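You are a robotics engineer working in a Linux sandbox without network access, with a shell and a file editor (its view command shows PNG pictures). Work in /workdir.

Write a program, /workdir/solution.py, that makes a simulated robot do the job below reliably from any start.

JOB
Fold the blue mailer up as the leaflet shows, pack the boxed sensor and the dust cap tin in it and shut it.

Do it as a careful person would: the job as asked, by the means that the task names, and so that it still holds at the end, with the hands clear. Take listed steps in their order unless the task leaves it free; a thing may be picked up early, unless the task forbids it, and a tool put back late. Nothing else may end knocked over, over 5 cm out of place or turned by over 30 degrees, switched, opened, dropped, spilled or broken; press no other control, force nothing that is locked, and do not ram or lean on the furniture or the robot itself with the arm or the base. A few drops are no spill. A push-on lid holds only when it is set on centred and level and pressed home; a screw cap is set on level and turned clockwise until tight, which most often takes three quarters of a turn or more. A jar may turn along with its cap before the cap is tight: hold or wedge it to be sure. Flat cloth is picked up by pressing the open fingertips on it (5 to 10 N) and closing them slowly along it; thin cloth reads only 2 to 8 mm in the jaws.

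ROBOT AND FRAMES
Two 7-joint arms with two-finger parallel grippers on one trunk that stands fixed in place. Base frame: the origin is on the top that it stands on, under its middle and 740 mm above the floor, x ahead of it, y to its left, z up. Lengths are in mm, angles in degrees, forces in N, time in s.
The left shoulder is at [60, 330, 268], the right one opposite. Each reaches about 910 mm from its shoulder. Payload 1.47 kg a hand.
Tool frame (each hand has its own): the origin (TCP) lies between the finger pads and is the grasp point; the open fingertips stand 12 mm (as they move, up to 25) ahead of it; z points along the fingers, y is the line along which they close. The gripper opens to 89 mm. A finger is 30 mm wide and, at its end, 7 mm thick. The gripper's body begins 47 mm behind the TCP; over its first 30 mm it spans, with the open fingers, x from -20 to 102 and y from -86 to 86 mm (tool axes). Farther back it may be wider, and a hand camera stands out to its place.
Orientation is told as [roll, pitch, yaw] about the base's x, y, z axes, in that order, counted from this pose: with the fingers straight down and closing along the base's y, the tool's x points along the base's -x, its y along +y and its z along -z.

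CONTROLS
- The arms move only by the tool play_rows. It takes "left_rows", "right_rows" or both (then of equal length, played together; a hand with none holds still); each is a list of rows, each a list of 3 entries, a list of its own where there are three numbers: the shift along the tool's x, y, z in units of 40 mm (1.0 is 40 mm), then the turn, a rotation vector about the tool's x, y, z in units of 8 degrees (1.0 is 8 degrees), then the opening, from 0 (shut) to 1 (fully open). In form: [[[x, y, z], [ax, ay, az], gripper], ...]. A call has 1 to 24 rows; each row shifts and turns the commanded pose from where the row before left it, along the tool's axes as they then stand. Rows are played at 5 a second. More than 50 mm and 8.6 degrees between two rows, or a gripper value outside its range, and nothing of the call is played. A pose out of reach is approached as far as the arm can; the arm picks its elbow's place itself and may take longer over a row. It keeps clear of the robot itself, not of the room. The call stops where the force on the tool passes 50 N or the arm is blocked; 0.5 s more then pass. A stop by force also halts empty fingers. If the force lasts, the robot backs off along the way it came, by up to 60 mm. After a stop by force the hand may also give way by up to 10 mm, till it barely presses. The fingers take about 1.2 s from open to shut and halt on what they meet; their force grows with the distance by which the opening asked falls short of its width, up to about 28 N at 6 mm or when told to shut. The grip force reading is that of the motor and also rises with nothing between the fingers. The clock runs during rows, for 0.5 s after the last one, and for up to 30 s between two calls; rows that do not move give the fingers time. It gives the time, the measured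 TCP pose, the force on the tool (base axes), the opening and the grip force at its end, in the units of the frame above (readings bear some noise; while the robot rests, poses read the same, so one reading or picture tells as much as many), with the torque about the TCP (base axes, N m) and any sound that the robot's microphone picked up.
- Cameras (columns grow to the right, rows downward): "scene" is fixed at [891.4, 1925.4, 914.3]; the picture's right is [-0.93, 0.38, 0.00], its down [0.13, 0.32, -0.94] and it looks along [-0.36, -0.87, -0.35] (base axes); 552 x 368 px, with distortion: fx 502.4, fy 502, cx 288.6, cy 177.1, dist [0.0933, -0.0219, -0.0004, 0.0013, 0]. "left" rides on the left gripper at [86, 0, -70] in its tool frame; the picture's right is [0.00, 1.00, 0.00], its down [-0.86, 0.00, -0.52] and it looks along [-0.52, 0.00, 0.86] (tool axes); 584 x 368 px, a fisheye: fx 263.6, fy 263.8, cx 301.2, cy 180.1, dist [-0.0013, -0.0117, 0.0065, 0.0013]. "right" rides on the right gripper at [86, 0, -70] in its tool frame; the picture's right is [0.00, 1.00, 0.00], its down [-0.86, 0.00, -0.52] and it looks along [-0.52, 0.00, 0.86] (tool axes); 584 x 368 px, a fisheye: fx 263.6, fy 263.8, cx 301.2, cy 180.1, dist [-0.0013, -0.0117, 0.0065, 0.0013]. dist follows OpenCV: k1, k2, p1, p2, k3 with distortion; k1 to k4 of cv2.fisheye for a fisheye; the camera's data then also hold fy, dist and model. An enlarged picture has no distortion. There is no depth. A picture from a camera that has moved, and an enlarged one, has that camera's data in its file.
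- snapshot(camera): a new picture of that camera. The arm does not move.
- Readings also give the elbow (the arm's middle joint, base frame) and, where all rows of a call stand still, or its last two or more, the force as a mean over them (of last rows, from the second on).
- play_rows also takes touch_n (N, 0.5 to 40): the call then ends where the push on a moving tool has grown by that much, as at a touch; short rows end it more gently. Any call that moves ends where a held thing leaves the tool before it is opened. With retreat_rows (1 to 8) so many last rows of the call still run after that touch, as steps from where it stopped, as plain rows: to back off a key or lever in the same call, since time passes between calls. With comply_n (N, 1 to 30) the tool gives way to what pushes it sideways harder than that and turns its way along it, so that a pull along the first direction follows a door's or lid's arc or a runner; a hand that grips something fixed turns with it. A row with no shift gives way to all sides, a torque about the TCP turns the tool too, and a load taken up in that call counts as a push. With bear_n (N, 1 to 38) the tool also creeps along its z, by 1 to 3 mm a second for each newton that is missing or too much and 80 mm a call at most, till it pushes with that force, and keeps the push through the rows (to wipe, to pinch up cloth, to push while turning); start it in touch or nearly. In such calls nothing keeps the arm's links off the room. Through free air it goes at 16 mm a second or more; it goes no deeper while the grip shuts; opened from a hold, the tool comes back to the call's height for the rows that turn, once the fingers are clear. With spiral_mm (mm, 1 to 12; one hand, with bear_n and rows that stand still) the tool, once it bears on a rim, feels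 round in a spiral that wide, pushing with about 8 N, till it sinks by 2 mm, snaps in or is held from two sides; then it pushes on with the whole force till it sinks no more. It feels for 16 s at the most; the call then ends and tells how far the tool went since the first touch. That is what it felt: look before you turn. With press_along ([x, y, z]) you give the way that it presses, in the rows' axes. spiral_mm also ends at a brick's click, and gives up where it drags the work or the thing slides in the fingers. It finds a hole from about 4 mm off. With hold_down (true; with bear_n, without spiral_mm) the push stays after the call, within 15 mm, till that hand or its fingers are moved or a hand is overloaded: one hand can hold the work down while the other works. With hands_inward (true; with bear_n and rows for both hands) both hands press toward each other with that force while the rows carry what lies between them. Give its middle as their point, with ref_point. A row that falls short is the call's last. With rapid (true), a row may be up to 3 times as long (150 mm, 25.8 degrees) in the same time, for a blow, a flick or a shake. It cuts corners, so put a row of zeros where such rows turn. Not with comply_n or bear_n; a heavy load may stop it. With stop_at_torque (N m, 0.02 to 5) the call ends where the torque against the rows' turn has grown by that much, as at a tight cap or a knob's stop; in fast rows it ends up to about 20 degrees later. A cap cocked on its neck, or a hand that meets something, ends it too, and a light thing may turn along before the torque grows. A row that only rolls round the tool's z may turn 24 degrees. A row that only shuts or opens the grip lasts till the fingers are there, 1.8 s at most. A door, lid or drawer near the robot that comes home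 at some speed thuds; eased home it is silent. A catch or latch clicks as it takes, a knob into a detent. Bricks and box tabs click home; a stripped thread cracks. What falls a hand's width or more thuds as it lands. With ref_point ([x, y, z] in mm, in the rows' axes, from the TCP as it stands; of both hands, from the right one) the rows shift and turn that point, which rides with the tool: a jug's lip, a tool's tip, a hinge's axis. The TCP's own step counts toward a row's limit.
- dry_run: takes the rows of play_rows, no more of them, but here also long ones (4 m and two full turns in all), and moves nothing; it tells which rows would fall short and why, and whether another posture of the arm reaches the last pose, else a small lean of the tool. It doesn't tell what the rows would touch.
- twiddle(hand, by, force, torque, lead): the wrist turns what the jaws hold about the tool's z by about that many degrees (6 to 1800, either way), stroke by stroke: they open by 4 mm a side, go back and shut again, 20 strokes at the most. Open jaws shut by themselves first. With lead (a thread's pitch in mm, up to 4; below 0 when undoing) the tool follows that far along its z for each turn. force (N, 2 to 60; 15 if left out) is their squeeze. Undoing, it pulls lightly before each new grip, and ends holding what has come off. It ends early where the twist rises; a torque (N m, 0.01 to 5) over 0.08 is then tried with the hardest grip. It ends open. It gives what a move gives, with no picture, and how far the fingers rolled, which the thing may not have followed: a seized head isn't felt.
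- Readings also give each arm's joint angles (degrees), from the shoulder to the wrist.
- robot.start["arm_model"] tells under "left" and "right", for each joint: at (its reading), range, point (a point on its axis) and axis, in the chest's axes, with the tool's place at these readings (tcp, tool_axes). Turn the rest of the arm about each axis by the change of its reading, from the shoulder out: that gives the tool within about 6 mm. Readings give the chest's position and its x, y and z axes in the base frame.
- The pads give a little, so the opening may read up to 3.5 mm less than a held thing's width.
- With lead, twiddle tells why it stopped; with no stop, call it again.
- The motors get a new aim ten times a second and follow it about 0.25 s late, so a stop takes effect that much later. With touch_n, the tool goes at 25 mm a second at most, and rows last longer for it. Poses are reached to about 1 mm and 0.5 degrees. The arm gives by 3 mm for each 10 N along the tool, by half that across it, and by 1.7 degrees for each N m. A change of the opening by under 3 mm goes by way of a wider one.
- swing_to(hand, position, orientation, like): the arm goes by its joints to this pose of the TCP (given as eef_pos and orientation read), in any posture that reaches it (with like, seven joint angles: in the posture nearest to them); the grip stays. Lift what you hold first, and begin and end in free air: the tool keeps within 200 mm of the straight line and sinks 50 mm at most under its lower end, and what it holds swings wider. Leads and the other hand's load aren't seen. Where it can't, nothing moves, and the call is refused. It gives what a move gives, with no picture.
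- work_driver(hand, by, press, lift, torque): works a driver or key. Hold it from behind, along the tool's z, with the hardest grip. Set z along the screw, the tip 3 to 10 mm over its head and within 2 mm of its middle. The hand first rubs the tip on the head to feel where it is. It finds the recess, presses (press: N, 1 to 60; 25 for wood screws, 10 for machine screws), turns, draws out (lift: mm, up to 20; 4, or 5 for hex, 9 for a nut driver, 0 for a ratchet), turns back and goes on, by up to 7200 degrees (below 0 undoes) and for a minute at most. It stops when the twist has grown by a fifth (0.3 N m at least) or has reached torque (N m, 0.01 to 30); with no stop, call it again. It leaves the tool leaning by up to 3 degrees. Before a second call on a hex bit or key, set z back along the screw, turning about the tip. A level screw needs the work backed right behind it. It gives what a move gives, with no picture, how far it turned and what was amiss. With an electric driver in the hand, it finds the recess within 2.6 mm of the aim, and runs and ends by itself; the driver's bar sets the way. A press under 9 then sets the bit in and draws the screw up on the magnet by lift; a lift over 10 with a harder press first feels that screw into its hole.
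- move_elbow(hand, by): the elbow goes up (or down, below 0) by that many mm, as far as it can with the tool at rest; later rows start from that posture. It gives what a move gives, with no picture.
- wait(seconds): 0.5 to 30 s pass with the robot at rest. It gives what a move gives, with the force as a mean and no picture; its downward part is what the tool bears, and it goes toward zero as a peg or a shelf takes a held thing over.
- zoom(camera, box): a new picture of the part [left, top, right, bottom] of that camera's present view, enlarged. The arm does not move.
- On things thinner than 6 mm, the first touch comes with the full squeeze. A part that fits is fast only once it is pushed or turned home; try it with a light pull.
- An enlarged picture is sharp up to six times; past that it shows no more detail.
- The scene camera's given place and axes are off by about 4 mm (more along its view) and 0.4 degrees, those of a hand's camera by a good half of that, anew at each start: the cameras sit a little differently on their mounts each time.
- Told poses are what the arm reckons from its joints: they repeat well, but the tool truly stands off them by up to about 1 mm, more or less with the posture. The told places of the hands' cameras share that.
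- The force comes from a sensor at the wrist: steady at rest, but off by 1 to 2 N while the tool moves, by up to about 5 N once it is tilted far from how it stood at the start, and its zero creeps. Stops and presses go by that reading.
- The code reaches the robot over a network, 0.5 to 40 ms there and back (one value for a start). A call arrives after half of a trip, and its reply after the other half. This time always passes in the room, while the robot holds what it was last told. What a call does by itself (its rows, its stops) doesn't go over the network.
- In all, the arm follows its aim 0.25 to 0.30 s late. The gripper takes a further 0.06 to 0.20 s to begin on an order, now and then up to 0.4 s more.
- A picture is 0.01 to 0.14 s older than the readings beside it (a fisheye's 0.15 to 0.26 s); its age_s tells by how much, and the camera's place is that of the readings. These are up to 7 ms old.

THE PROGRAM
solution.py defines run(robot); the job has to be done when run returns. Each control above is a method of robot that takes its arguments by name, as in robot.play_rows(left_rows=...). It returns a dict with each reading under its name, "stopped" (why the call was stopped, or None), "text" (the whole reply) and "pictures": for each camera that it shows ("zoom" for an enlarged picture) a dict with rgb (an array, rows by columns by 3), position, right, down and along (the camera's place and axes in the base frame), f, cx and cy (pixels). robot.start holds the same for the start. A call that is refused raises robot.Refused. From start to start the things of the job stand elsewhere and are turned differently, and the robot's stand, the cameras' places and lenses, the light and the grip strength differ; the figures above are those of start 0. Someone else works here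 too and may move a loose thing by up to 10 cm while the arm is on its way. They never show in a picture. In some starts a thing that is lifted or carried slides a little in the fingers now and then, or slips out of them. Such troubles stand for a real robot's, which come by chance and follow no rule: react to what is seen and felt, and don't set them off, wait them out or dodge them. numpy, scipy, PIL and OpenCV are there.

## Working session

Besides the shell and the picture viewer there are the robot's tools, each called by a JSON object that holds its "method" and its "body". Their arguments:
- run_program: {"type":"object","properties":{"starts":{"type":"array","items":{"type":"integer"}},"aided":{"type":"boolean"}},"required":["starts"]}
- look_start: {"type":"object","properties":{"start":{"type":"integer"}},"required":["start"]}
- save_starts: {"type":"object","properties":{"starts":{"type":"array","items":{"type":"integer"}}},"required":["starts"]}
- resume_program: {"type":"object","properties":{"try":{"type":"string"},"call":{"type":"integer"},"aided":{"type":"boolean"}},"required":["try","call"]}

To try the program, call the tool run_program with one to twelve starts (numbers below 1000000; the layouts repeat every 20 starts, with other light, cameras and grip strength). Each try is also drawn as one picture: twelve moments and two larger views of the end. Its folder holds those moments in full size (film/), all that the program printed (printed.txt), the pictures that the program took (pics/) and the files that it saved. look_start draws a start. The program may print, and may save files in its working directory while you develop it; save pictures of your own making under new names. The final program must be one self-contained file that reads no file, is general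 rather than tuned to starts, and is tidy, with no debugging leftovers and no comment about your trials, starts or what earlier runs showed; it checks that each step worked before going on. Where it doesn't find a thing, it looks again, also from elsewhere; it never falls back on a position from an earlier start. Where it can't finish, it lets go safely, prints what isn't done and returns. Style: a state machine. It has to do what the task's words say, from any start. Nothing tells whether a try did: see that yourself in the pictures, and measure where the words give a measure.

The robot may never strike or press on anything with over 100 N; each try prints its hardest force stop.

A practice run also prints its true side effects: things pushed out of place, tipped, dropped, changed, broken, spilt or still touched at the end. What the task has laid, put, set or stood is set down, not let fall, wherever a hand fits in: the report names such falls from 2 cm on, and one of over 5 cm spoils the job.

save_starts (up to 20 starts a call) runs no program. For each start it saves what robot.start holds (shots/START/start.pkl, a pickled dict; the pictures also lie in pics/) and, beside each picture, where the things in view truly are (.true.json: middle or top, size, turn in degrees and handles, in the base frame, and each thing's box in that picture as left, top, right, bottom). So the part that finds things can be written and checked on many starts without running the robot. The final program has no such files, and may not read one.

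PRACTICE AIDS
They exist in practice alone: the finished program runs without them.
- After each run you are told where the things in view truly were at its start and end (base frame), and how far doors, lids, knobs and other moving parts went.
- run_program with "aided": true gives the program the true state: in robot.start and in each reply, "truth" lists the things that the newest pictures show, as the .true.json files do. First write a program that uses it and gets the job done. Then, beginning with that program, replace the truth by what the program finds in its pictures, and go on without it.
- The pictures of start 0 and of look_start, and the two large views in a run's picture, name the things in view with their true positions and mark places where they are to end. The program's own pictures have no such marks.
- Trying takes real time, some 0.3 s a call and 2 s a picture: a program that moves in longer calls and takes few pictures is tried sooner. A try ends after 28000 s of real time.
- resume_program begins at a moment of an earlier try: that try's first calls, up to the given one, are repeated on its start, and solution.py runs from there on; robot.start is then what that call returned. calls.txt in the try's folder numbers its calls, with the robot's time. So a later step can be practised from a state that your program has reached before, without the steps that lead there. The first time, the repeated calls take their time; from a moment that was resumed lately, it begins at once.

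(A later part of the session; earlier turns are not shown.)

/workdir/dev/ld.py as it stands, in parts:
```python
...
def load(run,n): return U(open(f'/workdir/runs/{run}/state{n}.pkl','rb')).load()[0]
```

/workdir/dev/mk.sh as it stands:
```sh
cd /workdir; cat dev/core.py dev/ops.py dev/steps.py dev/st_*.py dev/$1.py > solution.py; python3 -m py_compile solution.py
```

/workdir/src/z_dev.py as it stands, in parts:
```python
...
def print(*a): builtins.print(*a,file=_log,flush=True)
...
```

```bash
cd /workdir; cat src/a_geom.py; cat src/z_dev.py; cat src/mk.sh; ls runs | tail -20
```

```text
"""Folds the blue mailer as its leaflet shows, packs the sensor and the tin, and shuts it.

Lengths are in mm and angles in degrees. The mailer's own frame has its origin under the middle
of the floor, y toward the lid and z up. A "place" is [x, y, yaw] in the base frame.
"""
import re
from collections import Counter, namedtuple
from contextlib import suppress
from itertools import islice, product
from operator import itemgetter

import cv2
import numpy as np
from scipy.spatial.transform import Rotation


# ---------------------------------------------------------------- geometry

def vec(*values):
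    return np.array(values, float)


def unit(v):
    return np.asarray(v, float) / np.linalg.norm(v)


def sin(angle):
    return np.sin(np.radians(angle))


def cos(angle):
    return np.cos(np.radians(angle))


def wrap(angle, period=360):
    return (angle + period / 2) % period - period / 2


def rot_x(angle):
    c, s = cos(angle), sin(angle)
    return np.array([[1, 0, 0], [0, c, -s], [0, s, c]])


def rot_y(angle):
    c, s = cos(angle), sin(angle)
    return np.array([[c, 0, s], [0, 1, 0], [-s, 0, c]])


def rot_z(angle):
    c, s = cos(angle), sin(angle)
    return np.array([[c, -s, 0], [s, c, 0], [0, 0, 1]])


def turn_matrix(rotvec):
    return Rotation.from_rotvec(rotvec, degrees=True).as_matrix()


def turn_vector(matrix):
    return Rotation.from_matrix(matrix).as_rotvec(degrees=True)


def heading(rot):
    return np.degrees(np.arctan2(rot[1, 0], rot[0, 0]))


def roll_pitch_yaw(rot):
    yaw = heading(rot)
    rest = rot_z(-yaw) @ rot
    return np.r_[np.degrees([np.arctan2(-rest[1, 2], rest[1, 1]), np.arctan2(-rest[2, 0], rest[0, 0])]), yaw]


def distance_to_segment(points, a, b):
    along = b - a
    t = np.clip(((points - a) * along).sum(-1) / ((along * along).sum(-1) + 1e-9), 0, 1)
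    return np.linalg.norm(points - a - t[..., None] * along, axis=-1)


def to_base(place, points):
    return np.asarray(points, float) @ rot_z(place[2]).T + vec(place[0], place[1], 0)


def to_local(place, points):
    return (np.asarray(points, float) - vec(place[0], place[1], 0)) @ rot_z(place[2])


first = itemgetter(0)
UP, FRONT, BACK = vec(0, 0, 1), vec(0, -1, 0), vec(0, 1, 0)
TOOL_ZERO = np.diag([-1.0, 1.0, -1.0])
FULL_GAP = 88.8
CAMERA_SEAT = vec(86, 0, -70)

# tip is the point midway between the ends of the fingers, rot the tool's axes, gap the opening.
Pose = namedtuple("Pose", "tip rot gap")


def finger_length(gap):
    """How far the fingertips stand ahead of the TCP at this opening."""
    return np.sqrt(55.0 ** 2 - (gap / 2 - 9.0) ** 2) - 29.7


def tcp_of(pose):
    return pose.tip - pose.rot[:, 2] * finger_length(pose.gap)


def tool_axes(fingers, camera):
    z = unit(fingers)
    x = unit(camera - z * np.dot(camera, z))
    return np.column_stack([x, np.cross(z, x), z])


def upright(camera):
    return tool_axes(-UP, camera)


def shifted(pose, by):
    return pose._replace(tip=pose.tip + np.asarray(by, float))


def at_height(pose, z):
    return pose._replace(tip=vec(pose.tip[0], pose.tip[1], z))


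def opened(pose, gap):
    return pose._replace(gap=gap)


def same_pose(a, b):
    return abs(a.tip - b.tip).max() < 1 and abs(a.rot - b.rot).max() < 0.01 and a.gap == b.gap


def swung(pose, rot, about):
    return Pose(about + rot @ (pose.tip - about), rot @ pose.rot, pose.gap)


def placed(place, path):
    """A path given in a thing's own frame, in the base frame."""
    return [Pose(to_base(place, p.tip), rot_z(place[2]) @ p.rot, p.gap) for p in path]


def subdivided(path, step, turn):
    """The poses after the first one, with others put in so that no step is longer than given."""
    poses = []
    for a, b in zip(path, path[1:]):
        spin = turn_vector(a.rot.T @ b.rot)
        size = max(np.linalg.norm(b.tip - a.tip) / step, np.linalg.norm(spin) / turn,
                   abs(b.gap - a.gap) / 12)
        count = max(1, int(np.ceil(size - 1e-6)))
        for t in np.arange(1, count) / count:
            poses.append(Pose(a.tip + (b.tip - a.tip) * t, a.rot @ turn_matrix(spin * t),
                              a.gap + (b.gap - a.gap) * t))
        poses.append(b)
    return poses


class Trouble(Exception):
    """A step did not work."""




# ======== dev hooks
import builtins,pickle,time,traceback,os,copy
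np.set_printoptions(precision=1,suppress=True,linewidth=250)
_log=open('log.txt','w'); _T0=time.time(); D={'calls':0,'truth':{},'fresh':[],'looks':0,'job':None}
def print(*a): builtins.print(*a,file=_log,flush=True)
TN={'front':'front wall','back':'back wall','lid':'lid','tuck':'tuck flap'}
for _s,_n in(('-','left'),('+','right')):
    TN.update({'front ear'+_s:_n+' front ear','back ear'+_s:_n+' back ear','outer'+_s:_n+' outer wall','top'+_s:_n+' wall top','inner'+_s:_n+' inner wall','wing'+_s:_n+' lid wing'})
def _short(c): return ''.join(w[0] for w in c.split())+(c[-1] if c[-1] in'+-' else '')
_call=Session.call
def call(s,control,**kw):
    try: r=_call(s,control,**kw); D['calls']+=1
    except s.robot.Refused as e:
        print('    refused',control,str(e)[:100],kw.get('hand'),np.round(kw.get('position',[0])),np.round(kw.get('like',[0]))); raise
    if 'truth' in r and control=='snapshot':
        tr=r['truth']; tr=tr.get('things',tr) if isinstance(tr,dict) else tr
        for t in tr: n=t['name'].replace('blue mailer ',''); D['truth'][n]=t; D['fresh'].append(n)
    where=lambda:'/'.join(f.name for f in traceback.extract_stack()[:-2] if f.name not in('call','play','move','run','work','<module>','step','f','_run_code','_run_module_as_main'))[-60:]
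    if r.get('stopped') and not('touch_n' in kw): print('    STOP',r['t'],r['stopped'][:70],where())
    if 'out of reach' in r.get('text',''): print('    REACH',r['t'],where(),[l[:200] for l in r['text'].split('\n') if 'reach' in l],[np.round(r[h+'_joint angles']) for h in('left','right') if h+'_rows' in kw],[np.round(r[h+'_eef_pos']) for h in('left','right') if h+'_rows' in kw])
    m=re.search(r'heard:(.*)',r.get('text',''))
    if m: print('    heard',r['t'],m.group(1)[:60])
    if WATCH and control=='play_rows' and any(w in where() for w in WATCH):
        Rz=rot_z(D['job'].mailer.place[2]); print(f"    t{r['t']} n{len(kw.get('left_rows') or kw.get('right_rows'))}",*[f"{h[0]} F{(np.array(r[h+'_force'])@Rz).round()} p{to_local(D['job'].mailer.place,r[h+'_eef_pos'])} g{r[h+'_finger_gap']} q{np.round(r[h+'_joint angles']) if h in JOINTS else ''}" for h in('left','right')])
    if VERBOSE==2 and control!='snapshot': print(f"    {control} t{r['t']} L{np.round(r['left_force'])} z{r['left_eef_pos'][2]} R{np.round(r['right_force'])} z{r['right_eef_pos'][2]}",where()[-28:],[l[:150] for l in r['text'].split('\n') if 'bear' in l or 'push' in l or 'press' in l])
    elif control=='play_rows':
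        h='left' if 'left_rows' in kw else 'right'; F=np.array(r[h+'_force'])
        if VERBOSE or (np.linalg.norm(F)>32 and 'bear_n' not in kw): print(f"    {h[0]} t{r['t']} F{F.round()} gap{r[h+'_finger_gap']}",where())
    return r
Session.call=call
_snap=Workbench.snap
def snap(s,hands=None): D['fresh']=[]; return _snap(s,hands)
Workbench.snap=snap
def tplace(n): t=D['truth'][n]; return vec(*t['centre'][:2],t['yaw'])
_fit=fit_mailer
def fit_mailer(views,shape,spread,hands=()):
    f=_fit(views,shape,spread,hands); D['looks']+=1; j=D['job']; T=D['truth']; fr=D['fresh']
    e=''
    if 'blue mailer' in fr or 'inside' in fr:
        if 'blue mailer' in fr:
            p=tplace('blue mailer'); e=f"err{np.r_[to_local(p,(*f.shape[:2],0))[:2],wrap(f.shape[2]-p[2])]}"+(f" tilt{T['blue mailer']['tilt']}" if T['blue mailer'].get('tilt') else '')
    seen=D.setdefault('seen',{}); cur={c:(a,T[TN[c]]['now'] if TN[c] in fr else seen.get(c,(0,0))[1]) for c,a in zip(CREASES,f.shape[3:])}
    ch={c:v for c,v in cur.items() if abs(v[0]-seen.get(c,(0,0))[0])>4 or abs(v[1]-seen.get(c,(0,0))[1])>2}; seen.update(ch)
    ang=' '.join(f"{_short(c)}{a:.0f}/{t:.0f}" if TN[c] in fr else f"{_short(c)}{a:.0f}" for c,(a,t) in ch.items())
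    print(f"  L{D['looks']} t{j.session.reading['t']:.0f} {f.shape[:3].round()} {e} ag{f.agreement:.2f} o{f.overlap:.0f} d{f.doubt[:2].max():.1f} {ang}")
    pickle.dump(([(v.hand.side,v.picture,v.tool,v.hand.mount_error) for v in views],shape,spread,f.shape,{n:T[n] for n in fr}),open(f"look{D['looks']}.pkl",'wb'))
    return f
_fi=fit_item
def fit_item(view,item,guess,foot=0.0):
    p,sh=_fi(view,item,guess,foot); t=D['truth'].get(item.name) if item.name in D['fresh'] else None
    print(f"  item {item.name} {p.round()} share{sh:.2f}",f"err{(p-tplace(item.name))[:2]} z{t['centre'][2]} tilt{t['tilt']}" if t else '',f"in box {to_local(D['job'].mailer.place,(*p[:2],0))[:2]}" if foot else ''); return p,sh
def peek(tag):
    j=D['job']; D['fresh']=[]; j.session.call('snapshot',camera='scene'); T=D['truth']; fr=D['fresh']
    b=f"{tplace('blue mailer').round()}" if 'blue mailer' in fr else ''
    last=D.setdefault('last',{}); now={c:T[TN[c]]['now'] for c in CREASES if TN[c] in fr}; ch={c:a for c,a in now.items() if abs(a-last.get(c,0))>1.5}; last.update(ch)
    if 'blue mailer' in fr and T['blue mailer'].get('tilt'): b+=f" tilt{T['blue mailer']['tilt']}"
    if b==last.get('b'): b=''
    else: last['b']=b
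    print(f"   <{tag}> t{j.session.reading['t']:.0f} {b}",' '.join(f"{_short(c)}{a:.0f}" for c,a in ch.items()))
def _peeked(fn):
    def f(h,*a,**k):
        c=traceback.extract_stack()[-2]
        if c.name in PEEK and fn.__name__=='move' and any(w in c.line for w in SPLIT):
            path=list(a[0]); k.pop('touch_n',0) if 'NOTOUCH' in SPLIT else 0
            for i,p in enumerate(path):
                kk=dict(k)
                if i<len(path)-1: kk.pop('rest',0)
                r=fn(h,[p],*a[1:],**kk); peek(f"{c.line[10:24]}#{i} F{(h.read('force')@rot_z(D['job'].mailer.place[2])).round()} O{(h.other.read('force')@rot_z(D['job'].mailer.place[2])).round()} g{h.measured.gap:.0f}")
                if r: break
            return r
        r=fn(h,*a,**k)
        if c.name in PEEK: peek(f"{c.line[5:34]} F{(h.read('force')@rot_z(D['job'].mailer.place[2])).round()} O{(h.other.read('force')@rot_z(D['job'].mailer.place[2])).round()} g{h.measured.gap:.0f} z{h.measured.tip[2]:.0f}")
        return r
    return f
Hand.move=_peeked(Hand.move); Hand.press_down=_peeked(Hand.press_down); Hand.bear=_peeked(Hand.bear)
_travel=Hand.travel
def travel(h,path,height):
    if VERBOSE: 
        p=h.plan([opened(at_height(path[0],max(height,path[0].tip[2])),h.gap)]+list(path),h.other.posture); print('    travel',h.side,h.pose.tip,h.posture[0].round(),'->',path[0].tip,round(p.score),None if p.postures is None else p.postures[0].round())
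    _travel(h,path,height)
    if VERBOSE: print('    arrived',h.posture[0].round())
Hand.travel=travel
def _wrap_state(name,fn):
    def step(job,*a):
        print(f"== {name} call{D['calls']} t{job.session.reading['t']} real{time.time()-_T0:.0f}")
        if not FAKE:
            s=job.session; keep=s.robot; s.robot=None; v=job.views; job.views=[]; rd=s.reading; s.reading={k:x for k,x in rd.items() if k not in('pictures','truth')}
            save_state(job,name); s.robot=keep; job.views=v; s.reading=rd
        if name in STOP_AT: raise SystemExit
        return fn(job,*a)
    return step
class _P(pickle.Pickler):
    def persistent_id(s,o): return o.__name__ if isinstance(o,type) and globals().get(o.__name__) is o and o.__module__==__name__ else None
class _U(pickle.Unpickler):
    def persistent_load(s,n): return globals()[n]
def save_state(job,name):
    with open(f"state{D['calls']}.pkl",'wb') as f: _P(f).dump((job,name))
for _n,(_f,_a,_x) in list(STATES.items()): STATES[_n]=(_wrap_state(_n,_f),_a,_x)
def run(robot):
    if 'arm_model' in robot.start and not RESUME: job,state=Job(robot),'find the things'
    else:
        opts=[(_U(open(f'/workdir/runs/{r}/state{n}.pkl','rb')).load(),n) for r,n in RESUME]
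        (job,state),D['calls']=min(opts,key=lambda o:abs(o[0][0].session.reading['t']-robot.start['t'])); job.session.robot=robot; job.__dict__.setdefault('front_rest',89); job.retry=0; [h.__dict__.setdefault('leaflet',None) for h in job.hands]
    D['job']=job
    try: work(job,state)
    except SystemExit: pass
    except Exception: print(traceback.format_exc())
    print('end t',job.session.reading['t'],'real',round(time.time()-_T0))
#!/bin/bash
# usage: mk.sh [final | 'python settings']
cd /workdir/src
if [ "$1" = final ]; then cat a_geom.py b_arm.py c_vision.py d_paths.py e_job.py > ../solution.py
else (cat a_geom.py b_arm.py c_vision.py d_paths.py e_job.py; echo "VERBOSE=0; PEEK=(); FAKE=0; RESUME=None; STOP_AT=(); SPLIT=(); WATCH=(); JOINTS=(); ${1:-pass}"; cat z_dev.py) > ../solution.py; fi
python3 -m py_compile ../solution.py
057_start6
058_start14
059_start14
060_start14
061_start14
062_start14
063_start2
064_start2
065_start21
065_start22
065_start23
065_start24
065_start25
065_start27
065_start28
065_start29
065_start32
065_start34
065_start35
065_start37
```

```bash
cd /workdir; cat src/c_vision.py; for s in 21 23 34; do echo "#### $s"; sed -n '/== raise the back wall/,$p' runs/065_start$s/log.txt | head -24 | cut -c1-260; done
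```

```text
# ---------------------------------------------------------------- the things

CARD = 3.0
WALL = 60.7          # height of the front and back walls
HALF_DEPTH = 53.6    # from the middle of the floor to their creases
HALF_WIDTH = 88.3    # from the middle of the floor to the side walls' creases
LID_DEPTH = 103.7

# A panel hangs on its parent by a crease through `point` and folds up about `axis`.
Panel = namedtuple("Panel", "parent point axis outline")


def cutting_pattern():
    """The blank's panels by name; a name that ends in + or - lies on that side of x."""
    def both_sides(half):
        return half + [(-x, y) for x, y in reversed(half)]

    def mirrored(outline, sx, sy=1):
        return [(sx * x, sy * y) for x, y in outline]

    def strip(x0, y0, x1, y1):
        return [(x0, -y0), (x1, -y1), (x1, y1), (x0, y0)]

    rim = HALF_DEPTH + WALL
    ridge = rim + LID_DEPTH
    notch = [(11 * cos(a), 10 * sin(a) - rim) for a in (0, 35, 70)]
    corner = [(49.7 + 22 * cos(a), 249.2 + 22 * sin(a)) for a in (0, 22, 45, 68, 90)]
    ear = [(85, 56.5), (130, 56.5), (133.6, 60), (133.6, 96.2), (109, 110.6), (85, 112)]
    wing = [(77, 116), (95, 121.5), (110.6, 136.4), (123, 152.6), (128, 160), (128, 192), (77, 210)]
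    panels = {
        "floor": Panel(None, None, None, strip(-HALF_WIDTH, HALF_DEPTH, HALF_WIDTH, HALF_DEPTH)),
        "front": Panel("floor", -HALF_DEPTH, "-x", both_sides([(85, -HALF_DEPTH), (85, -rim)] + notch)),
        "back": Panel("floor", HALF_DEPTH, "+x", both_sides([(85, HALF_DEPTH), (85, rim)])),
        "lid": Panel("back", rim, "+x", both_sides([(76, rim), (76, ridge)])),
        "tuck": Panel("lid", ridge, "+x", both_sides([(71.7, ridge)] + corner))}
    for s, sign, axis in ((1, "+", "-y"), (-1, "-", "+y")):
        for name, parent, x, outline in (
                ("front ear", "front", 85, mirrored(ear, 1, -1)),
                ("back ear", "back", 85, ear),
                ("outer", "floor", HALF_WIDTH, strip(HALF_WIDTH, 54.8, 149.4, 54.8)),
                ("top", "outer" + sign, 149.4, strip(149.4, 50.5, 156.2, 50.5)),
                ("inner", "top" + sign, 156.2, strip(156.2, 50.5, 214.6, 47.5)),
                ("wing", "lid", 77, wing)):
            panels[name + sign] = Panel(parent, s * x, axis, mirrored(outline, s))
    return panels


PANELS = cutting_pattern()
CREASES = list(PANELS)[1:]


def outline_samples():
    """Points along all outlines, with their directions and the numbers of their panels."""
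    points, directions, owners = [], [], []
    for number, panel in enumerate(PANELS.values()):
        corners = np.array([(x, y, CARD / 2) for x, y in panel.outline])
        if np.cross(corners, np.roll(corners, -1, 0))[:, 2].sum() < 0:
            corners = corners[::-1]
        for a, b in zip(corners, np.roll(corners, -1, 0)):
            count = int(np.linalg.norm(b - a) / 7) + 1
            points += [a + (b - a) * t for t in np.r_[0, (np.arange(count) + 0.5) / count]]
            directions += [0 * a] + [unit(b - a)] * count
            owners += [number] * (count + 1)
    return np.array(points), np.array(directions), np.array(owners)


OUTLINE, OUTLINE_WAY, OUTLINE_PANEL = outline_samples()


def panel_frames(shape):
    """Each panel's turn and shift; shape is the mailer's place followed by its crease angles."""
    frames = {"floor": (rot_z(shape[2]), vec(shape[0], shape[1], 0))}
    for name, angle in zip(CREASES, shape[3:]):
        parent, point, axis, _ = PANELS[name]
        angle = angle if axis[0] == "+" else -angle
        fold, hinge = ((rot_x(angle), vec(0, point, CARD / 2)) if axis[1] == "x"
                       else (rot_y(angle), vec(point, 0, CARD / 2)))
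        rot, shift = frames[parent]
        frames[name] = rot @ fold, shift + rot @ (hinge - fold @ hinge)
    return [np.array(part) for part in zip(*frames.values())]


def on_panels(shape, points, owners):
    rots, shifts = panel_frames(shape)
    return np.einsum("nij,nj->ni", rots[owners], points) + shifts[owners]


class Mailer:
    """What is known of the mailer: its place and crease angles, and how unsure each angle is."""

    def __init__(self, place):
        self.shape = np.r_[place, np.zeros(len(CREASES))]
        self.slack = np.zeros(len(CREASES))

    @property
    def place(self):
        return self.shape[:3].copy()

    def __getitem__(self, crease):
        return self.shape[3 + CREASES.index(crease)]

    def expect(self, crease, angle, slack):
        self.shape[3 + CREASES.index(crease)], self.slack[CREASES.index(crease)] = angle, slack

    def expect_all(self, guess):
        for crease, (angle, slack) in guess.items():
            self.expect(crease, angle, slack)

    def outline(self):
        return on_panels(self.shape, OUTLINE, OUTLINE_PANEL)

    def path(self, poses):
        return placed(self.place, poses)


Item = namedtuple("Item", "name width height outline")
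SENSOR = Item("boxed sensor", 52, 20, [(-40, -26), (40, -26), (40, 26), (-40, 26)])
TIN = Item("dust cap tin", 50, 17, [(25 * cos(a), 25 * sin(a)) for a in range(0, 360, 15)])
SENSOR_BAND = [(-40, 11), (40, 11), (40, 26), (-40, 26)]
SENSOR_LABEL = [(-40, -26), (40, -26), (40, 11), (-40, 11)]


# ---------------------------------------------------------------- seeing

def ramp(value, zero, one):
    return np.clip((value - zero) / (one - zero), 0, 1)


class View:
    """A hand camera's picture, as maps of how much each pixel looks like each material."""

    def __init__(self, hand, picture):
        self.hand, self.picture, self.tool = hand, picture, hand.measured.rot
        self.axes = np.column_stack([picture[key] for key in ("right", "down", "along")])
        red, green, blue = cv2.split(cv2.GaussianBlur(picture["rgb"].astype("f"), (0, 0), 0.7) + 6)
        g, b = green / red, blue / red
        lit = ramp(red, 50, 70)
        card = ramp(b, 1.3, 1.6) * ramp(g, 1.12, 1.27)
        warm = ramp(b, 0.8, 0.68) * lit
        tin = ramp(g, 0.64, 0.5) * lit
        band = ramp(g, 0.7, 0.6) * ramp(blue / green, 0.8, 0.68) * lit
        white = ramp(b, 0.62, 0.82) * ramp(b, 1.5, 1.2) * lit
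        self.blueness = blue - red
        self.maps = {"card": card - warm, "tin": tin, "band": band, "white": white,
                     "carton": np.minimum(white + band, 1),
                     "yellow": (warm > 0.5) * (green - blue) / np.maximum(red - blue, 1)}

    def eye(self):
        return self.picture["position"] + self.tool @ self.hand.mount_error[:3]

    def project(self, points):
        """Pixel places of base-frame points."""
        axes = turn_matrix(self.tool @ self.hand.mount_error[3:]) @ self.axes
        x, y, z = np.moveaxis((points - self.eye()) @ axes, -1, 0)
        radius = np.hypot(x, y) + 1e-9
        angle = np.minimum(np.arctan2(radius, z), 1.5)
        scale = angle * np.polyval([*self.picture["dist"][::-1], 1], angle ** 2) / radius
        return np.stack([self.picture["f"] * x * scale + self.picture["cx"],
                         self.picture["fy"] * y * scale + self.picture["cy"]], -1)

    def cover(self, polygons):
        mask = np.zeros(self.blueness.shape, np.uint8)
        for polygon in polygons:
            cv2.fillPoly(mask, [np.round(polygon * 16).astype(np.int32)], 1, shift=4)
        return mask

    def total(self, material, mask):
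        return cv2.mean(self.maps[material], mask)[0] * cv2.countNonZero(mask)

    def silhouette(self, shape):
        faces = [self.project(on_panels(shape, OUTLINE + UP * z, OUTLINE_PANEL))
                 for z in (-CARD / 2, CARD / 2)]
        return self.cover(face[OUTLINE_PANEL == n] for face in faces for n in range(len(PANELS)))


def read_pixels(image, pixels):
    return cv2.remap(image, pixels.astype("f"), None, cv2.INTER_LINEAR)


class TableMap:
    """A grid over the table, on which the views are laid and shapes are sought."""

    CELL, CORNER, SIZE = 4.0, vec(-200, -660), (220, 350)

    def __init__(self, views):
        self.views = views
        self.cells = np.stack(np.meshgrid(*map(np.arange, self.SIZE)), -1) * self.CELL + self.CORNER

    def layers(self, material, z):
        points = np.dstack([self.cells, np.full(self.cells.shape[:2], z)])
        return np.array([read_pixels(v.maps[material], v.project(points)) for v in self.views])

    def bare(self):
        """The cells where some view shows the table's wood, which is yellower than the floor's."""
        near = (abs(self.cells - vec(200, 0)) < vec(100, 400)).all(-1)
        bare = np.zeros(near.shape, bool)
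        for layer in self.layers("yellow", 0):
            wood = layer[near & (layer > 0.2)]
            if len(wood) > 100:
                bare |= cv2.medianBlur(layer, 5) > np.median(wood) - 0.08
        return bare

    def overlap(self, layer, outlines, yaw):
        """For a shape laid with its origin on each cell, the mean of the layer under it."""
        corners = [np.array(o) @ rot_z(yaw)[:2, :2].T / self.CELL for o in outlines]
        reach = int(max(abs(c).max() for c in corners)) + 1
        stencil = np.zeros((2 * reach + 1,) * 2, "f")
        for c in corners:
            cv2.fillPoly(stencil, [np.round((c + reach) * 16).astype(np.int32)], 1, shift=4)
        return cv2.filter2D(layer, -1, stencil / stencil.sum(), borderType=cv2.BORDER_CONSTANT)

    def peak(self, score_at, yaws):
        scores = np.array([score_at(yaw) for yaw in yaws])
        k, row, column = np.unravel_index(scores.argmax(), scores.shape)
        return np.r_[self.cells[row, column], yaws[k]], scores.max()

    def seek_blank(self):
        card = self.layers("card", CARD).mean(0)
        outlines = [panel.outline for panel in PANELS.values()]
        return self.peak(lambda yaw: self.overlap(card, outlines, yaw), range(0, 360, 6))

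    def seek_item(self, item):
        if item is TIN:
            red = self.layers("tin", TIN.height).max(0)
            around = np.array(TIN.outline) * 2.2
            return self.peak(lambda yaw: self.overlap(red, [TIN.outline], yaw)
                             - 0.5 * self.overlap(red, [around], yaw), [0])
        pairs = list(zip(self.layers("band", SENSOR.height), self.layers("white", SENSOR.height)))
        return self.peak(lambda yaw: np.max([np.sqrt(abs(self.overlap(band, [SENSOR_BAND], yaw)
                                                         * self.overlap(white, [SENSOR_LABEL], yaw)))
                                             for band, white in pairs], 0), range(0, 360, 10))


def climb(score, start, steps, halvings):
    """Pattern search for the greatest score."""
    point, best = np.array(start, float), score(start)
    for scale in 0.5 ** np.arange(halvings + 1):
        for _ in range(6):
            before = best
            for step in np.diag(steps * scale)[steps > 0]:
                for trial in (point + step, point - step):
                    value = score(trial)
                    if value > best:
                        point, best = trial, value
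                        break
            if best == before:
                break
    return point, best


def fit_item(view, item, guess, foot=0.0):
    """The item's place, and the share of its outline that has its colour."""
    def solid(place, outline, heights):
        points = to_base(place, [(x, y, foot + z) for x, y in outline for z in heights])
        return view.cover([cv2.convexHull(view.project(points).astype("f"))[:, 0]])

    def parts(place):
        body = solid(place, item.outline, (0, item.height))
        if item is TIN:
            return [("tin", body)]
        return [("carton", body), ("band", solid(place, SENSOR_BAND, (item.height,)))]

    def score(place):
        return sum(view.total(kind, mask) - 0.45 * cv2.countNonZero(mask) for kind, mask in parts(place))

    place, _ = climb(score, guess, vec(6, 6, 0 if item is TIN else 8), 4)
    return place, min(cv2.mean(view.maps[kind], mask)[0] for kind, mask in parts(place))


def silhouette_edges(view, shape, reach):
    """Outline points on the silhouette, and where the picture has the card's edge near them."""
    rots = panel_frames(shape)[0][OUTLINE_PANEL]
    sight = np.einsum("nji,nj->ni", rots, view.eye() - on_panels(shape, OUTLINE, OUTLINE_PANEL))
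    cut_seen = np.sign((np.cross(OUTLINE_WAY, UP) * sight).sum(1))
    local = OUTLINE - UP * (cut_seen * np.sign(sight[:, 2]) * CARD / 2)[:, None]
    pixels = view.project(on_panels(shape, local, OUTLINE_PANEL))
    way = view.project(on_panels(shape, local + OUTLINE_WAY, OUTLINE_PANEL)) - pixels
    normals = way[:, ::-1] * vec(1, -1) / (np.linalg.norm(way, axis=1, keepdims=True) + 1e-9)

    def across(image, offsets):
        return read_pixels(image, pixels[:, None] + normals[:, None] * offsets[:, None])

    covered = across(view.silhouette(shape).astype("f"), vec(-4, -2, 2.5, 5))
    outward = covered[:, :2].mean(1) - covered[:, 2:].mean(1)
    normals *= np.sign(outward)[:, None]
    offsets = np.arange(-reach - 3, reach + 3.1, 0.5)
    blueness, card = across(view.blueness, offsets), across(view.maps["card"], offsets)
    fall = blueness[:, :-4] - blueness[:, 4:]
    valid = (card[:, :-12] > 0.6) & (card[:, 12:] < -0.4)
    best = np.argmax(fall[:, 4:-4] * valid * (1 - 0.3 * abs(offsets[6:-6]) / reach), 1)
    window = best[:, None] + np.arange(9)
    weights = np.maximum(np.take_along_axis(fall, window, 1), 0) ** 2 + 1e-6
    found = (weights * offsets[2:-2][window]).sum(1) / weights.sum(1)
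    in_sight = (abs(outward) > 0.8) & ((abs(card) > 0.4).mean(1) > 0.7)
    keep = in_sight & valid.any(1)
    edges = pixels + normals * found[:, None]
    return local[keep], OUTLINE_PANEL[keep], edges[keep], normals[keep], in_sight.sum()


Fit = namedtuple("Fit", "shape doubt agreement overlap")


def fit_mailer(views, shape, spread, hands=()):
    """Fits the shape to the views' edges, and with it the camera mounts of the given hands.

    spread is how unsure each entry of the shape was. The result tells how unsure they are now,
    which share of the silhouette in sight lies on an edge, and how much card it covers.
    """
    prior = np.r_[shape, np.zeros(6 * len(hands))]
    spread = np.r_[spread, [2.3, 2.3, 2.3, 0.25, 0.25, 0.25] * len(hands)]
    free, count = np.flatnonzero(spread), len(shape)

    def overlap(trial):
        unlikely = ((trial - shape)[spread[:count] > 0] / spread[:count][spread[:count] > 0]) ** 2
        return sum(v.total("card", v.silhouette(trial)) for v in views) - 10 * unlikely.sum()

    def misses(values):
        for i, hand in enumerate(hands):
            hand.mount_error = values[count + 6 * i:count + 6 * i + 6]
        return np.concatenate([((view.project(on_panels(values[:count], local, owners)) - edges)
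                                * normals).sum(1)
                               for view, (local, owners, edges, normals, _) in zip(views, matches)])

    values = prior.copy()
    values[:3], _ = climb(lambda place: overlap(np.r_[place, shape[3:]]), shape[:3], spread[:3], 2)
    values[:count], _ = climb(overlap, values[:count], np.minimum(spread[:count], 6), 1)
    for reach in (8, 6, 4, 3, 3, 2):
        matches = [silhouette_edges(view, values[:count], reach) for view in views]
        for _ in range(2):
            nudged = np.array([misses(values + 0.01 * step) for step in np.eye(len(values))[free]])
            miss = misses(values)
            slope = (nudged - miss) / 0.01
            weights = 0.5 / (1 + (miss / (0.3 * reach)) ** 2) ** 2
            covariance = np.linalg.inv((slope * weights) @ slope.T + np.diag(spread[free] ** -2))
            values[free] -= covariance @ (slope @ (weights * miss)
                                          + (values - prior)[free] / spread[free] ** 2)
    doubt = np.zeros(len(values))
    doubt[free] = np.sqrt(np.diag(covariance))
    in_sight = sum(match[-1] for match in matches)
    return Fit(values[:count], doubt[:count], (abs(misses(values)) < 1.3).sum() / (in_sight + 5),
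               sum(view.total("card", view.silhouette(values[:count])) for view in views))


#### 21
== raise the back wall call139 t201.9 real399
  L13 t249 [275. 110. 185.] err[-108.3  -20.7  -23.6] tilt1 ag0.00 o-34944 d6.0 f84/85 b3/36 l2/2 fe+-7/-4 be+-5/0 fe--7/-8 be--5/0
  L14 t249 [275. 108. 185.] err[-107.5  -18.9  -23.8] tilt1 ag0.01 o-2029 d6.0 b34/36
  L15 t264 [275. 108. 185.] err[-72.2  58.1 -47.8] tilt8 ag0.00 o-4353 d6.0 fe--7/-5
  L16 t264 [275. 108. 185.] err[-72.1  58.2 -47.8] tilt8 ag0.00 o7031 d6.0 b68/36
Could not raise the back wall: the finger does not get behind the back wall.
== raise the back wall call179 t274.0 real547
  L17 t290 [275. 114. 186.] err[-100.2   37.9  -34.2] tilt14 ag0.04 o7292 d4.7 b7
  L18 t290 [277. 116. 187.] err[-103.    38.2  -33.4] tilt14 ag0.04 o6967 d4.8 b13
  L19 t290 [265. 104. 181.] err[-85.3  39.2 -38.6] tilt14 ag0.02 o2756 d4.7 b60
  L20 t290 [265. 102. 181.] err[-84.8  41.  -38.6] tilt14 ag0.02 o2661 d4.7 b64
  L21 t293 [278. 133. 190.] err[-114.5   25.8  -29.7] tilt14 ag0.05 o5924 d6.1 b10
  L22 t293 [174.  79. 220.] err[ 0.1  0.6 -0. ] tilt14 ag0.56 o16688 d0.7 be+1 be-0
  L23 t300 [175.  81. 220.] err[-2.4 -1.1 -0.1] tilt14 ag0.68 o74247 d0.4 f95/85 b11/26 l1/-0
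  L24 t308 [175.  80. 220.] err[-1.3 -0.8 -0. ] tilt14 ag0.67 o64204 d0.4 
  L25 t318 [274. 114. 185.] err[-1.1 -2.1 -0.4] tilt14 ag0.55 o80392 d0.5 f90/76
    l t330.5 F[ 0. -1. 40.] gap14.8 raise_back/start_back
    l t331.9 F[-2. -3. 46.] gap15.5 raise_back/start_back/bear
    STOP 332.9 stopped in row 3 (left hand): the force on the tool passed its limit a raise_back/start_back/bear
Could not raise the back wall: the left hand was stopped: stopped in row 3 (left hand): the force on the tool passed its limit at 50 N (the readings are from after the stop); the commanded pose is now the measured one.
== raise the back wall call220 t339.6 real662
  L26 t351 [254.  73. 185.] err[-4.9 -5.7 -0.6] tilt29 ag0.46 o13703 d1.0 f84 b1 be--6
  L27 t351 [254.  73. 185.] err[-4.9 -5.7 -0.6] tilt29 ag0.46 o13711 d1.0 be+-4
  L28 t351 [258. 101. 181.] err[-11.8 -33.3  -5.3] tilt29 ag0.10 o2501 d4.1 b57
#### 23
== raise the back wall call132 t197.8 real397
    REACH 237.5 raise_back ["left hand out of reach, approached as far as the arm can: row 2 (row 2: the arm would meet the robot's body; short by 6.0 mm and 0.0 degrees)"] [array([ 59., -26.,  43., 174.,  20.,  29., 176.])] [array([74., 92., 40.])]
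Could not raise the back wall: the left hand finds nothing to bear on.
== raise the back wall call167 t256.8 real495
  L10 t272 [271. 112. 182.] err[-1.  -6.   0.1] tilt29 ag0.47 o13375 d1.0 f84/86 fe+-7 fe--7/-8
  L11 t272 [271. 112. 182.] err[-1.  -6.   0.1] tilt29 ag0.47 o13369 d1.1 
  L12 t272 [277. 105. 184.] err[-6.5  1.6  2. ] tilt29 ag0.10 o4664 d3.8 b61 be+-5 be--5
  L13 t272 [277. 103. 184.] err[-6.6  3.   2.4] tilt29 ag0.09 o4753 d3.8 
  L14 t276 [271. 112. 182.] err[-1.  -6.1  0.1] tilt29 ag0.47 o13374 d1.0 b-0 be+1
  L15 t276 [271. 112. 182.] err[-1.  -6.1  0.1] tilt29 ag0.47 o13378 d1.0 
  L16 t276 [271. 112. 182.] err[-1.  -6.1  0.1] tilt29 ag0.47 o13378 d1.0 
  L17 t281 [269. 101. 182.] err[1.5 5.1 0.3] tilt29 ag0.31 o71276 d1.1 f92/86 b-9/28 l10/0 fe+-2/-8 be+-5/0 fe--3/-8
  L18 t281 [270. 101. 182.] err[-0.1  5.1  0.3] tilt29 ag0.30 o70702 d0.8 b2/28 l-5/0 be+1/0
  L19 t281 [271. 101. 182.] err[-0.4  5.1  0.3] tilt29 ag0.31 o71279 d1.0 b-9/28 l10/0 be+-5/0
  L20 t285 [268. 112. 182.] err[ 1.3 -6.2  0.4] tilt29 ag0.60 o64776 d0.6 f84/86 b-0/28 l1/0 fe+-7/-8 be+-0/0 fe--7/-8 be-1/0
  L21 t292 [268.  87. 182.] err[ 2.7 18.6  0.4] tilt29 ag0.30 o47073 d0.9 f79/86 b-10/28 l10 fe+-0/-8 be+-6/0 fe--3/-8
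  L22 t292 [268.  87. 182.] err[ 2.8 18.9  0.3] tilt29 ag0.30 o46857 d1.0 be+-1/0
  L23 t292 [269.  87. 182.] err[ 2.2 18.9  0.3] tilt29 ag0.28 o46606 d1.0 b-5/28 l2
Could not raise the back wall: the front wall is not between the fingers.
== raise the back wall call194 t299.9 real559
  L24 t306 [272.  90. 175.] err[ 0.5 -6.5  0.3] tilt28 ag0.47 o13830 d1.0 f85 b0 fe+-7 fe--7
  L25 t306 [272.  90. 175.] err[ 0.5 -6.5  0.4] tilt28 ag0.47 o13826 d1.0 
  L26 t306 [276.  96. 177.] err[ -2.7 -13.8   1.6] tilt28 ag0.09 o4170 d2.2 b60 be--6
  L27 t306 [275.  97. 177.] err[ -2.1 -13.9   1.7] tilt28 ag0.09 o4135 d2.3 l-2
#### 34
== raise the back wall call156 t225.3 real415
    STOP 255.3 stopped in row 22 (left hand): the force on the tool passed its limit  raise_back/start_back
Could not raise the back wall: the right hand was stopped: stopped in row 22 (left hand): the force on the tool passed its limit at 50 N (the readings are from after the stop); the commanded pose is now the measured one.
== raise the back wall call175 t258.1 real489
  L12 t270 [256. 148. 184.] err[-3.2 -1.7 -0.7] tilt21 ag0.51 o13954 d0.9 f84/85 fe+-7/-7 fe--7/-7 be--5
  L13 t270 [256. 148. 184.] err[-3.2 -1.7 -0.7] tilt21 ag0.51 o13946 d0.9 
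  L14 t270 [265. 110. 185.] err[-8.5 36.5  0. ] tilt21 ag0.21 o6373 d1.9 b63 be+-7
  L15 t270 [264. 111. 185.] err[-8.1 36.2 -0.1] tilt21 ag0.17 o8199 d1.1 b113 l7
  L16 t274 [255. 148. 185.] err[-2.4 -2.1 -0.5] tilt21 ag0.51 o13864 d0.9 b0 l-0 be+1
  L17 t274 [255. 148. 185.] err[-2.4 -2.1 -0.5] tilt21 ag0.50 o13864 d0.9 
  L18 t274 [255. 148. 185.] err[-2.4 -2.1 -0.5] tilt21 ag0.51 o13859 d0.9 
  L19 t278 [254. 148. 185.] err[-1.5 -2.2 -0.3] tilt21 ag0.53 o62322 d0.6 b-0/21 be--0/0
  L20 t278 [255. 142. 185.] err[-1.5  3.8 -0.1] tilt21 ag0.32 o67479 d0.8 f93/85 b-5/21 l6/0
  L21 t278 [254. 148. 185.] err[-1.4 -2.1 -0.3] tilt21 ag0.52 o62393 d0.6 f84/85 b-0/21 l1/0
  L22 t283 [253. 148. 185.] err[-0.6 -2.1 -0.1] tilt21 ag0.62 o61138 d0.5 
  L23 t289 [253. 137. 185.] err[ 0.9  9.3 -0. ] tilt21 ag0.37 o48541 d0.8 b-10/21 l12 fe+-1/-7 be--6/0
  L24 t289 [253. 137. 185.] err[ 0.8  9.4 -0. ] tilt21 ag0.37 o48545 d0.8 
  L25 t289 [253. 136. 185.] err[ 1.1  9.4 -0.1] tilt21 ag0.34 o48230 d0.8 l7 be-1/0
Could not raise the back wall: the front wall is not between the fingers.
== raise the back wall call201 t296.9 real553
  L26 t303 [262.  99. 185.] err[-2.1 -2.  -0.2] tilt20 ag0.54 o14756 d0.8 f86/69 b1 l-1 fe+-7
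  L27 t303 [262.  99. 185.] err[-2.  -2.  -0.2] tilt20 ag0.54 o14759 d0.8 
  L28 t303 [260. 131. 186.] err[ -2.7 -33.6   1.4] tilt20 ag0.09 o2995 d4.6 b56 l4 be+-5 be--5
  L29 t303 [261. 145. 182.] err[ -5.6 -47.9  -2.6] tilt20 ag0.03 o271 d5.7 b108 be--10
```

```bash
cd /workdir; ls runs/065_start21 runs/065_start21/film | head -60; sed -n 138,166p runs/065_start21/calls.txt | cut -c1-200
```

```text
runs/065_start21:
calls.txt
film
film.png
log.txt
look1.pkl
look10.pkl
look11.pkl
look12.pkl
look13.pkl
look14.pkl
look15.pkl
look16.pkl
look17.pkl
look18.pkl
look19.pkl
look2.pkl
look20.pkl
look21.pkl
look22.pkl
look23.pkl
look24.pkl
look25.pkl
look26.pkl
look27.pkl
look28.pkl
look29.pkl
look3.pkl
look30.pkl
look31.pkl
look32.pkl
look33.pkl
look34.pkl
look35.pkl
look36.pkl
look37.pkl
look38.pkl
look39.pkl
look4.pkl
look40.pkl
look41.pkl
look42.pkl
look43.pkl
look44.pkl
look45.pkl
look46.pkl
look47.pkl
look48.pkl
look49.pkl
look5.pkl
look50.pkl
look6.pkl
look7.pkl
look8.pkl
look9.pkl
pics
printed.txt
solution.py
state0.pkl
state139.pkl
138 199.8 s wait
139 201.9 s play_rows
140 204.8 s swing_to
141 207.0 s play_rows
142 209.5 s play_rows
143 210.8 s play_rows
144 212.4 s play_rows
145 214.1 s play_rows
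146 216.3 s play_rows
147 217.6 s play_rows
148 219.0 s play_rows
149 220.1 s play_rows
150 221.2 s play_rows
151 222.4 s play_rows
152 223.6 s play_rows
153 224.7 s play_rows
154 225.8 s play_rows
155 231.2 s play_rows
156 232.7 s play_rows
157 234.5 s play_rows
158 235.2 s play_rows
159 236.2 s play_rows
160 241.8 s swing_to
161 242.7 s play_rows
162 244.1 s play_rows
163 245.6 s play_rows
164 247.2 s play_rows
165 248.3 s play_rows
166 249.3 s wait
```

```bash
cd /workdir; cat dev/kin.py; cat dev/st10.py; cat dev/sub.py; cat dev/brief.sh; python3 -c "
import pickle
s=pickle.load(open('shots/0/start.pkl','rb')); print(s['arm_model']['left']['range'], s['arm_model']['right']['range'])"
```

```text
import numpy as np,pickle,sys,time
G={'__name__':'sol'}
for f in('a_geom','b_arm','c_vision','d_paths','e_job'): exec(compile(open(f'/workdir/src/{f}.py').read(),f,'exec'),G)
globals().update({k:v for k,v in G.items() if not k.startswith('__')})
np.set_printoptions(precision=1,suppress=True,linewidth=200)
class R_:
    class Refused(Exception): pass
    def __init__(s,n): s.start=pickle.load(open(f'/workdir/shots/{n}/start.pkl','rb'))
def mkjob(n,place=None):
    j=Job(R_(n))
    if place is not None: j.mailer=Mailer(vec(*place))
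    return j
import os; os.environ['OMP_NUM_THREADS']=os.environ['OPENBLAS_NUM_THREADS']='1'
exec(open('/workdir/dev/kin.py').read())
LEAF={10:vec(459,-83,-11),19:vec(567,-88,12)}
def mir(path,m): return path if m>0 else [Pose(p.tip*vec(-1,1,1),np.diag([-1,1,1.])@p.rot@np.diag([1,-1,1.]),p.gap) for p in path]
def wall_needs(m):
    behind,push,back=back_wall_push()
    lever=[at_height(under_lid(0,100),130),under_lid(0,100),under_lid(0)]+[under_lid(a) for a in range(10,131,20)]+behind+push
    def holder(grip):
        floor=Pose(vec(0,10,8),upright((-1,0,0)),0); flap=leaning((198,0,CARD+5),(1,0,0),8,-1,0)
        return [[pinching(grip),pinching(grip,146),pinching(grip),heeled(grip,80,17,11,vec(60,271,0)),shifted(floor,(-10,-25,64)),floor],[at_height(flap,110),flap]]
    return [mir(lever,m)],{g:[mir(p,m) for p in holder(g)] for g in (Grip(-40,-1),)},{'front':90}
def side_needs(s):
    w=[[p for e in(1,-1) for part in ear_path(s,e) for p in part[::2]]+sum(side_wall_paths(s),[])[::2]+(back_wall_nudge(s)[0])]
    st={'front':90,'back':90}
    if s==1: st.update({'outer-':90,'top-':90,'inner-':90,'front ear-':90,'back ear-':90})
    return w,{g:[[pinching(g)]] for g in (Grip(-55*s,-s),)},st
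BOX={'front':90,'back':90,**{c+k:90 for c in('outer','top','inner','front ear','back ear') for k in'+-'}}
def lid_needs(s):
    w=[sum(wing_path(s),[])[::2]]
    if s<0: w=[sum(tuck_path(s),[])[::2]+w[0],backstop_path()]
    h=[[pinching(Grip(0,-s))]]
    if s<0: h.append(sum(shut_paths(0),[])[::2])
    return w,{Grip(0,-s):h},BOX
def score(j,place,holder,needs,cut=0):
    W,H,st=needs; m=Mailer(vec(*place))
    for c,a in st.items(): m.expect(c,a,0)
    best=leaflet_room(j.left.leaflet,m.outline()).min()
    if best<10: return -99
    best=25; h=getattr(j,holder); jobs=[(h.other,m.path(p)) for p in W]+[(h,m.path(p)) for p in list(H.values())[0]]
    for hand,p in jobs:
        best=min(best,min(map(hand.hand_room,p)))
        if best<cut: return best
    for hand,p in jobs:
        best=min(best,hand.plan(p).score)
        if best<cut: return best
    return best
if __name__=='__main__':
    kind=sys.argv[1]; n=int(sys.argv[2]); j=mkjob(n)
    for h in j.hands: h.leaflet=LEAF[n]
    if kind=='wall': opts=[(hd,m,wall_needs(m)) for hd in('left','right') for m in(1,-1)]; grid=list(product(range(120,381,30),range(-300,331,40),range(0,360,15)))
    elif kind=='side': opts=[(hd,s,side_needs(s)) for hd,s in(('left',-1),('right',1))]; grid=list(product(range(160,301,20),range(-160,241,30),range(40,141,10)))
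    else: opts=[(hd,s,lid_needs(s)) for hd,s in(('left',-1),('right',1))]; grid=list(product(range(170,301,20),range(-160,241,40),range(30,151,15)))
    for hd,m,nd in opts:
        res=[(score(j,p,hd,nd),p) for p in grid]; res=sorted([r for r in res if r[0]>0],reverse=True)
        print(kind,n,hd,m,len(res),[(round(s),p) for s,p in res[:14]],flush=True)
        pickle.dump(res,open(f'/tmp/st_{kind}_{n}_{hd}_{m}.pkl','wb'))
class F:
    def __init__(s,n): s.p='/workdir/src/'+n+'.py'; s.s=open(s.p).read()
    def __call__(s,a,b,n=1):
        assert s.s.count(a)>=1,a
        assert n==0 or s.s.count(a)==n,(a,s.s.count(a))
        s.s=s.s.replace(a,b); open(s.p,'w').write(s.s)
    def between(s,a,b,new):
        i=s.s.index(a); j=s.s.index(b,i); s.s=s.s[:i]+new+s.s[j:]; open(s.p,'w').write(s.s)
A,B,C,P,J,Z=[F(n) for n in('a_geom','b_arm','c_vision','d_paths','e_job','z_dev')]
#!/bin/bash
# usage: brief.sh 040
cd /workdir; for d in runs/$1_*; do echo "#### $d"; awk '/^==/{st=$0; next} /^  L[0-9]/{next} /^  item/{next} /heard/{next} /held thing left/{next} {if(st!=""){print st; st=""}; print}' $d/log.txt | cut -c1-${2:-200}; done
[[-175.0, 175.0], [-116.0, 118.0], [-175.0, 175.0], [-3.0, 181.0], [-175.0, 175.0], [-95.0, 178.0], [-175.0, 175.0]] [[-175.0, 175.0], [-116.0, 118.0], [-175.0, 175.0], [-3.0, 181.0], [-175.0, 175.0], [-95.0, 178.0], [-175.0, 175.0]]
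```

```bash
cd /workdir; src/mk.sh 'TRIES=1; PEEK=("start_back",); SPLIT=("lift,",); WATCH=("start_back",); JOINTS=("left",); RESUME=[("065_start34",156)]; STOP_AT=("fold the left ears",)'
```

```text
(no output)
```

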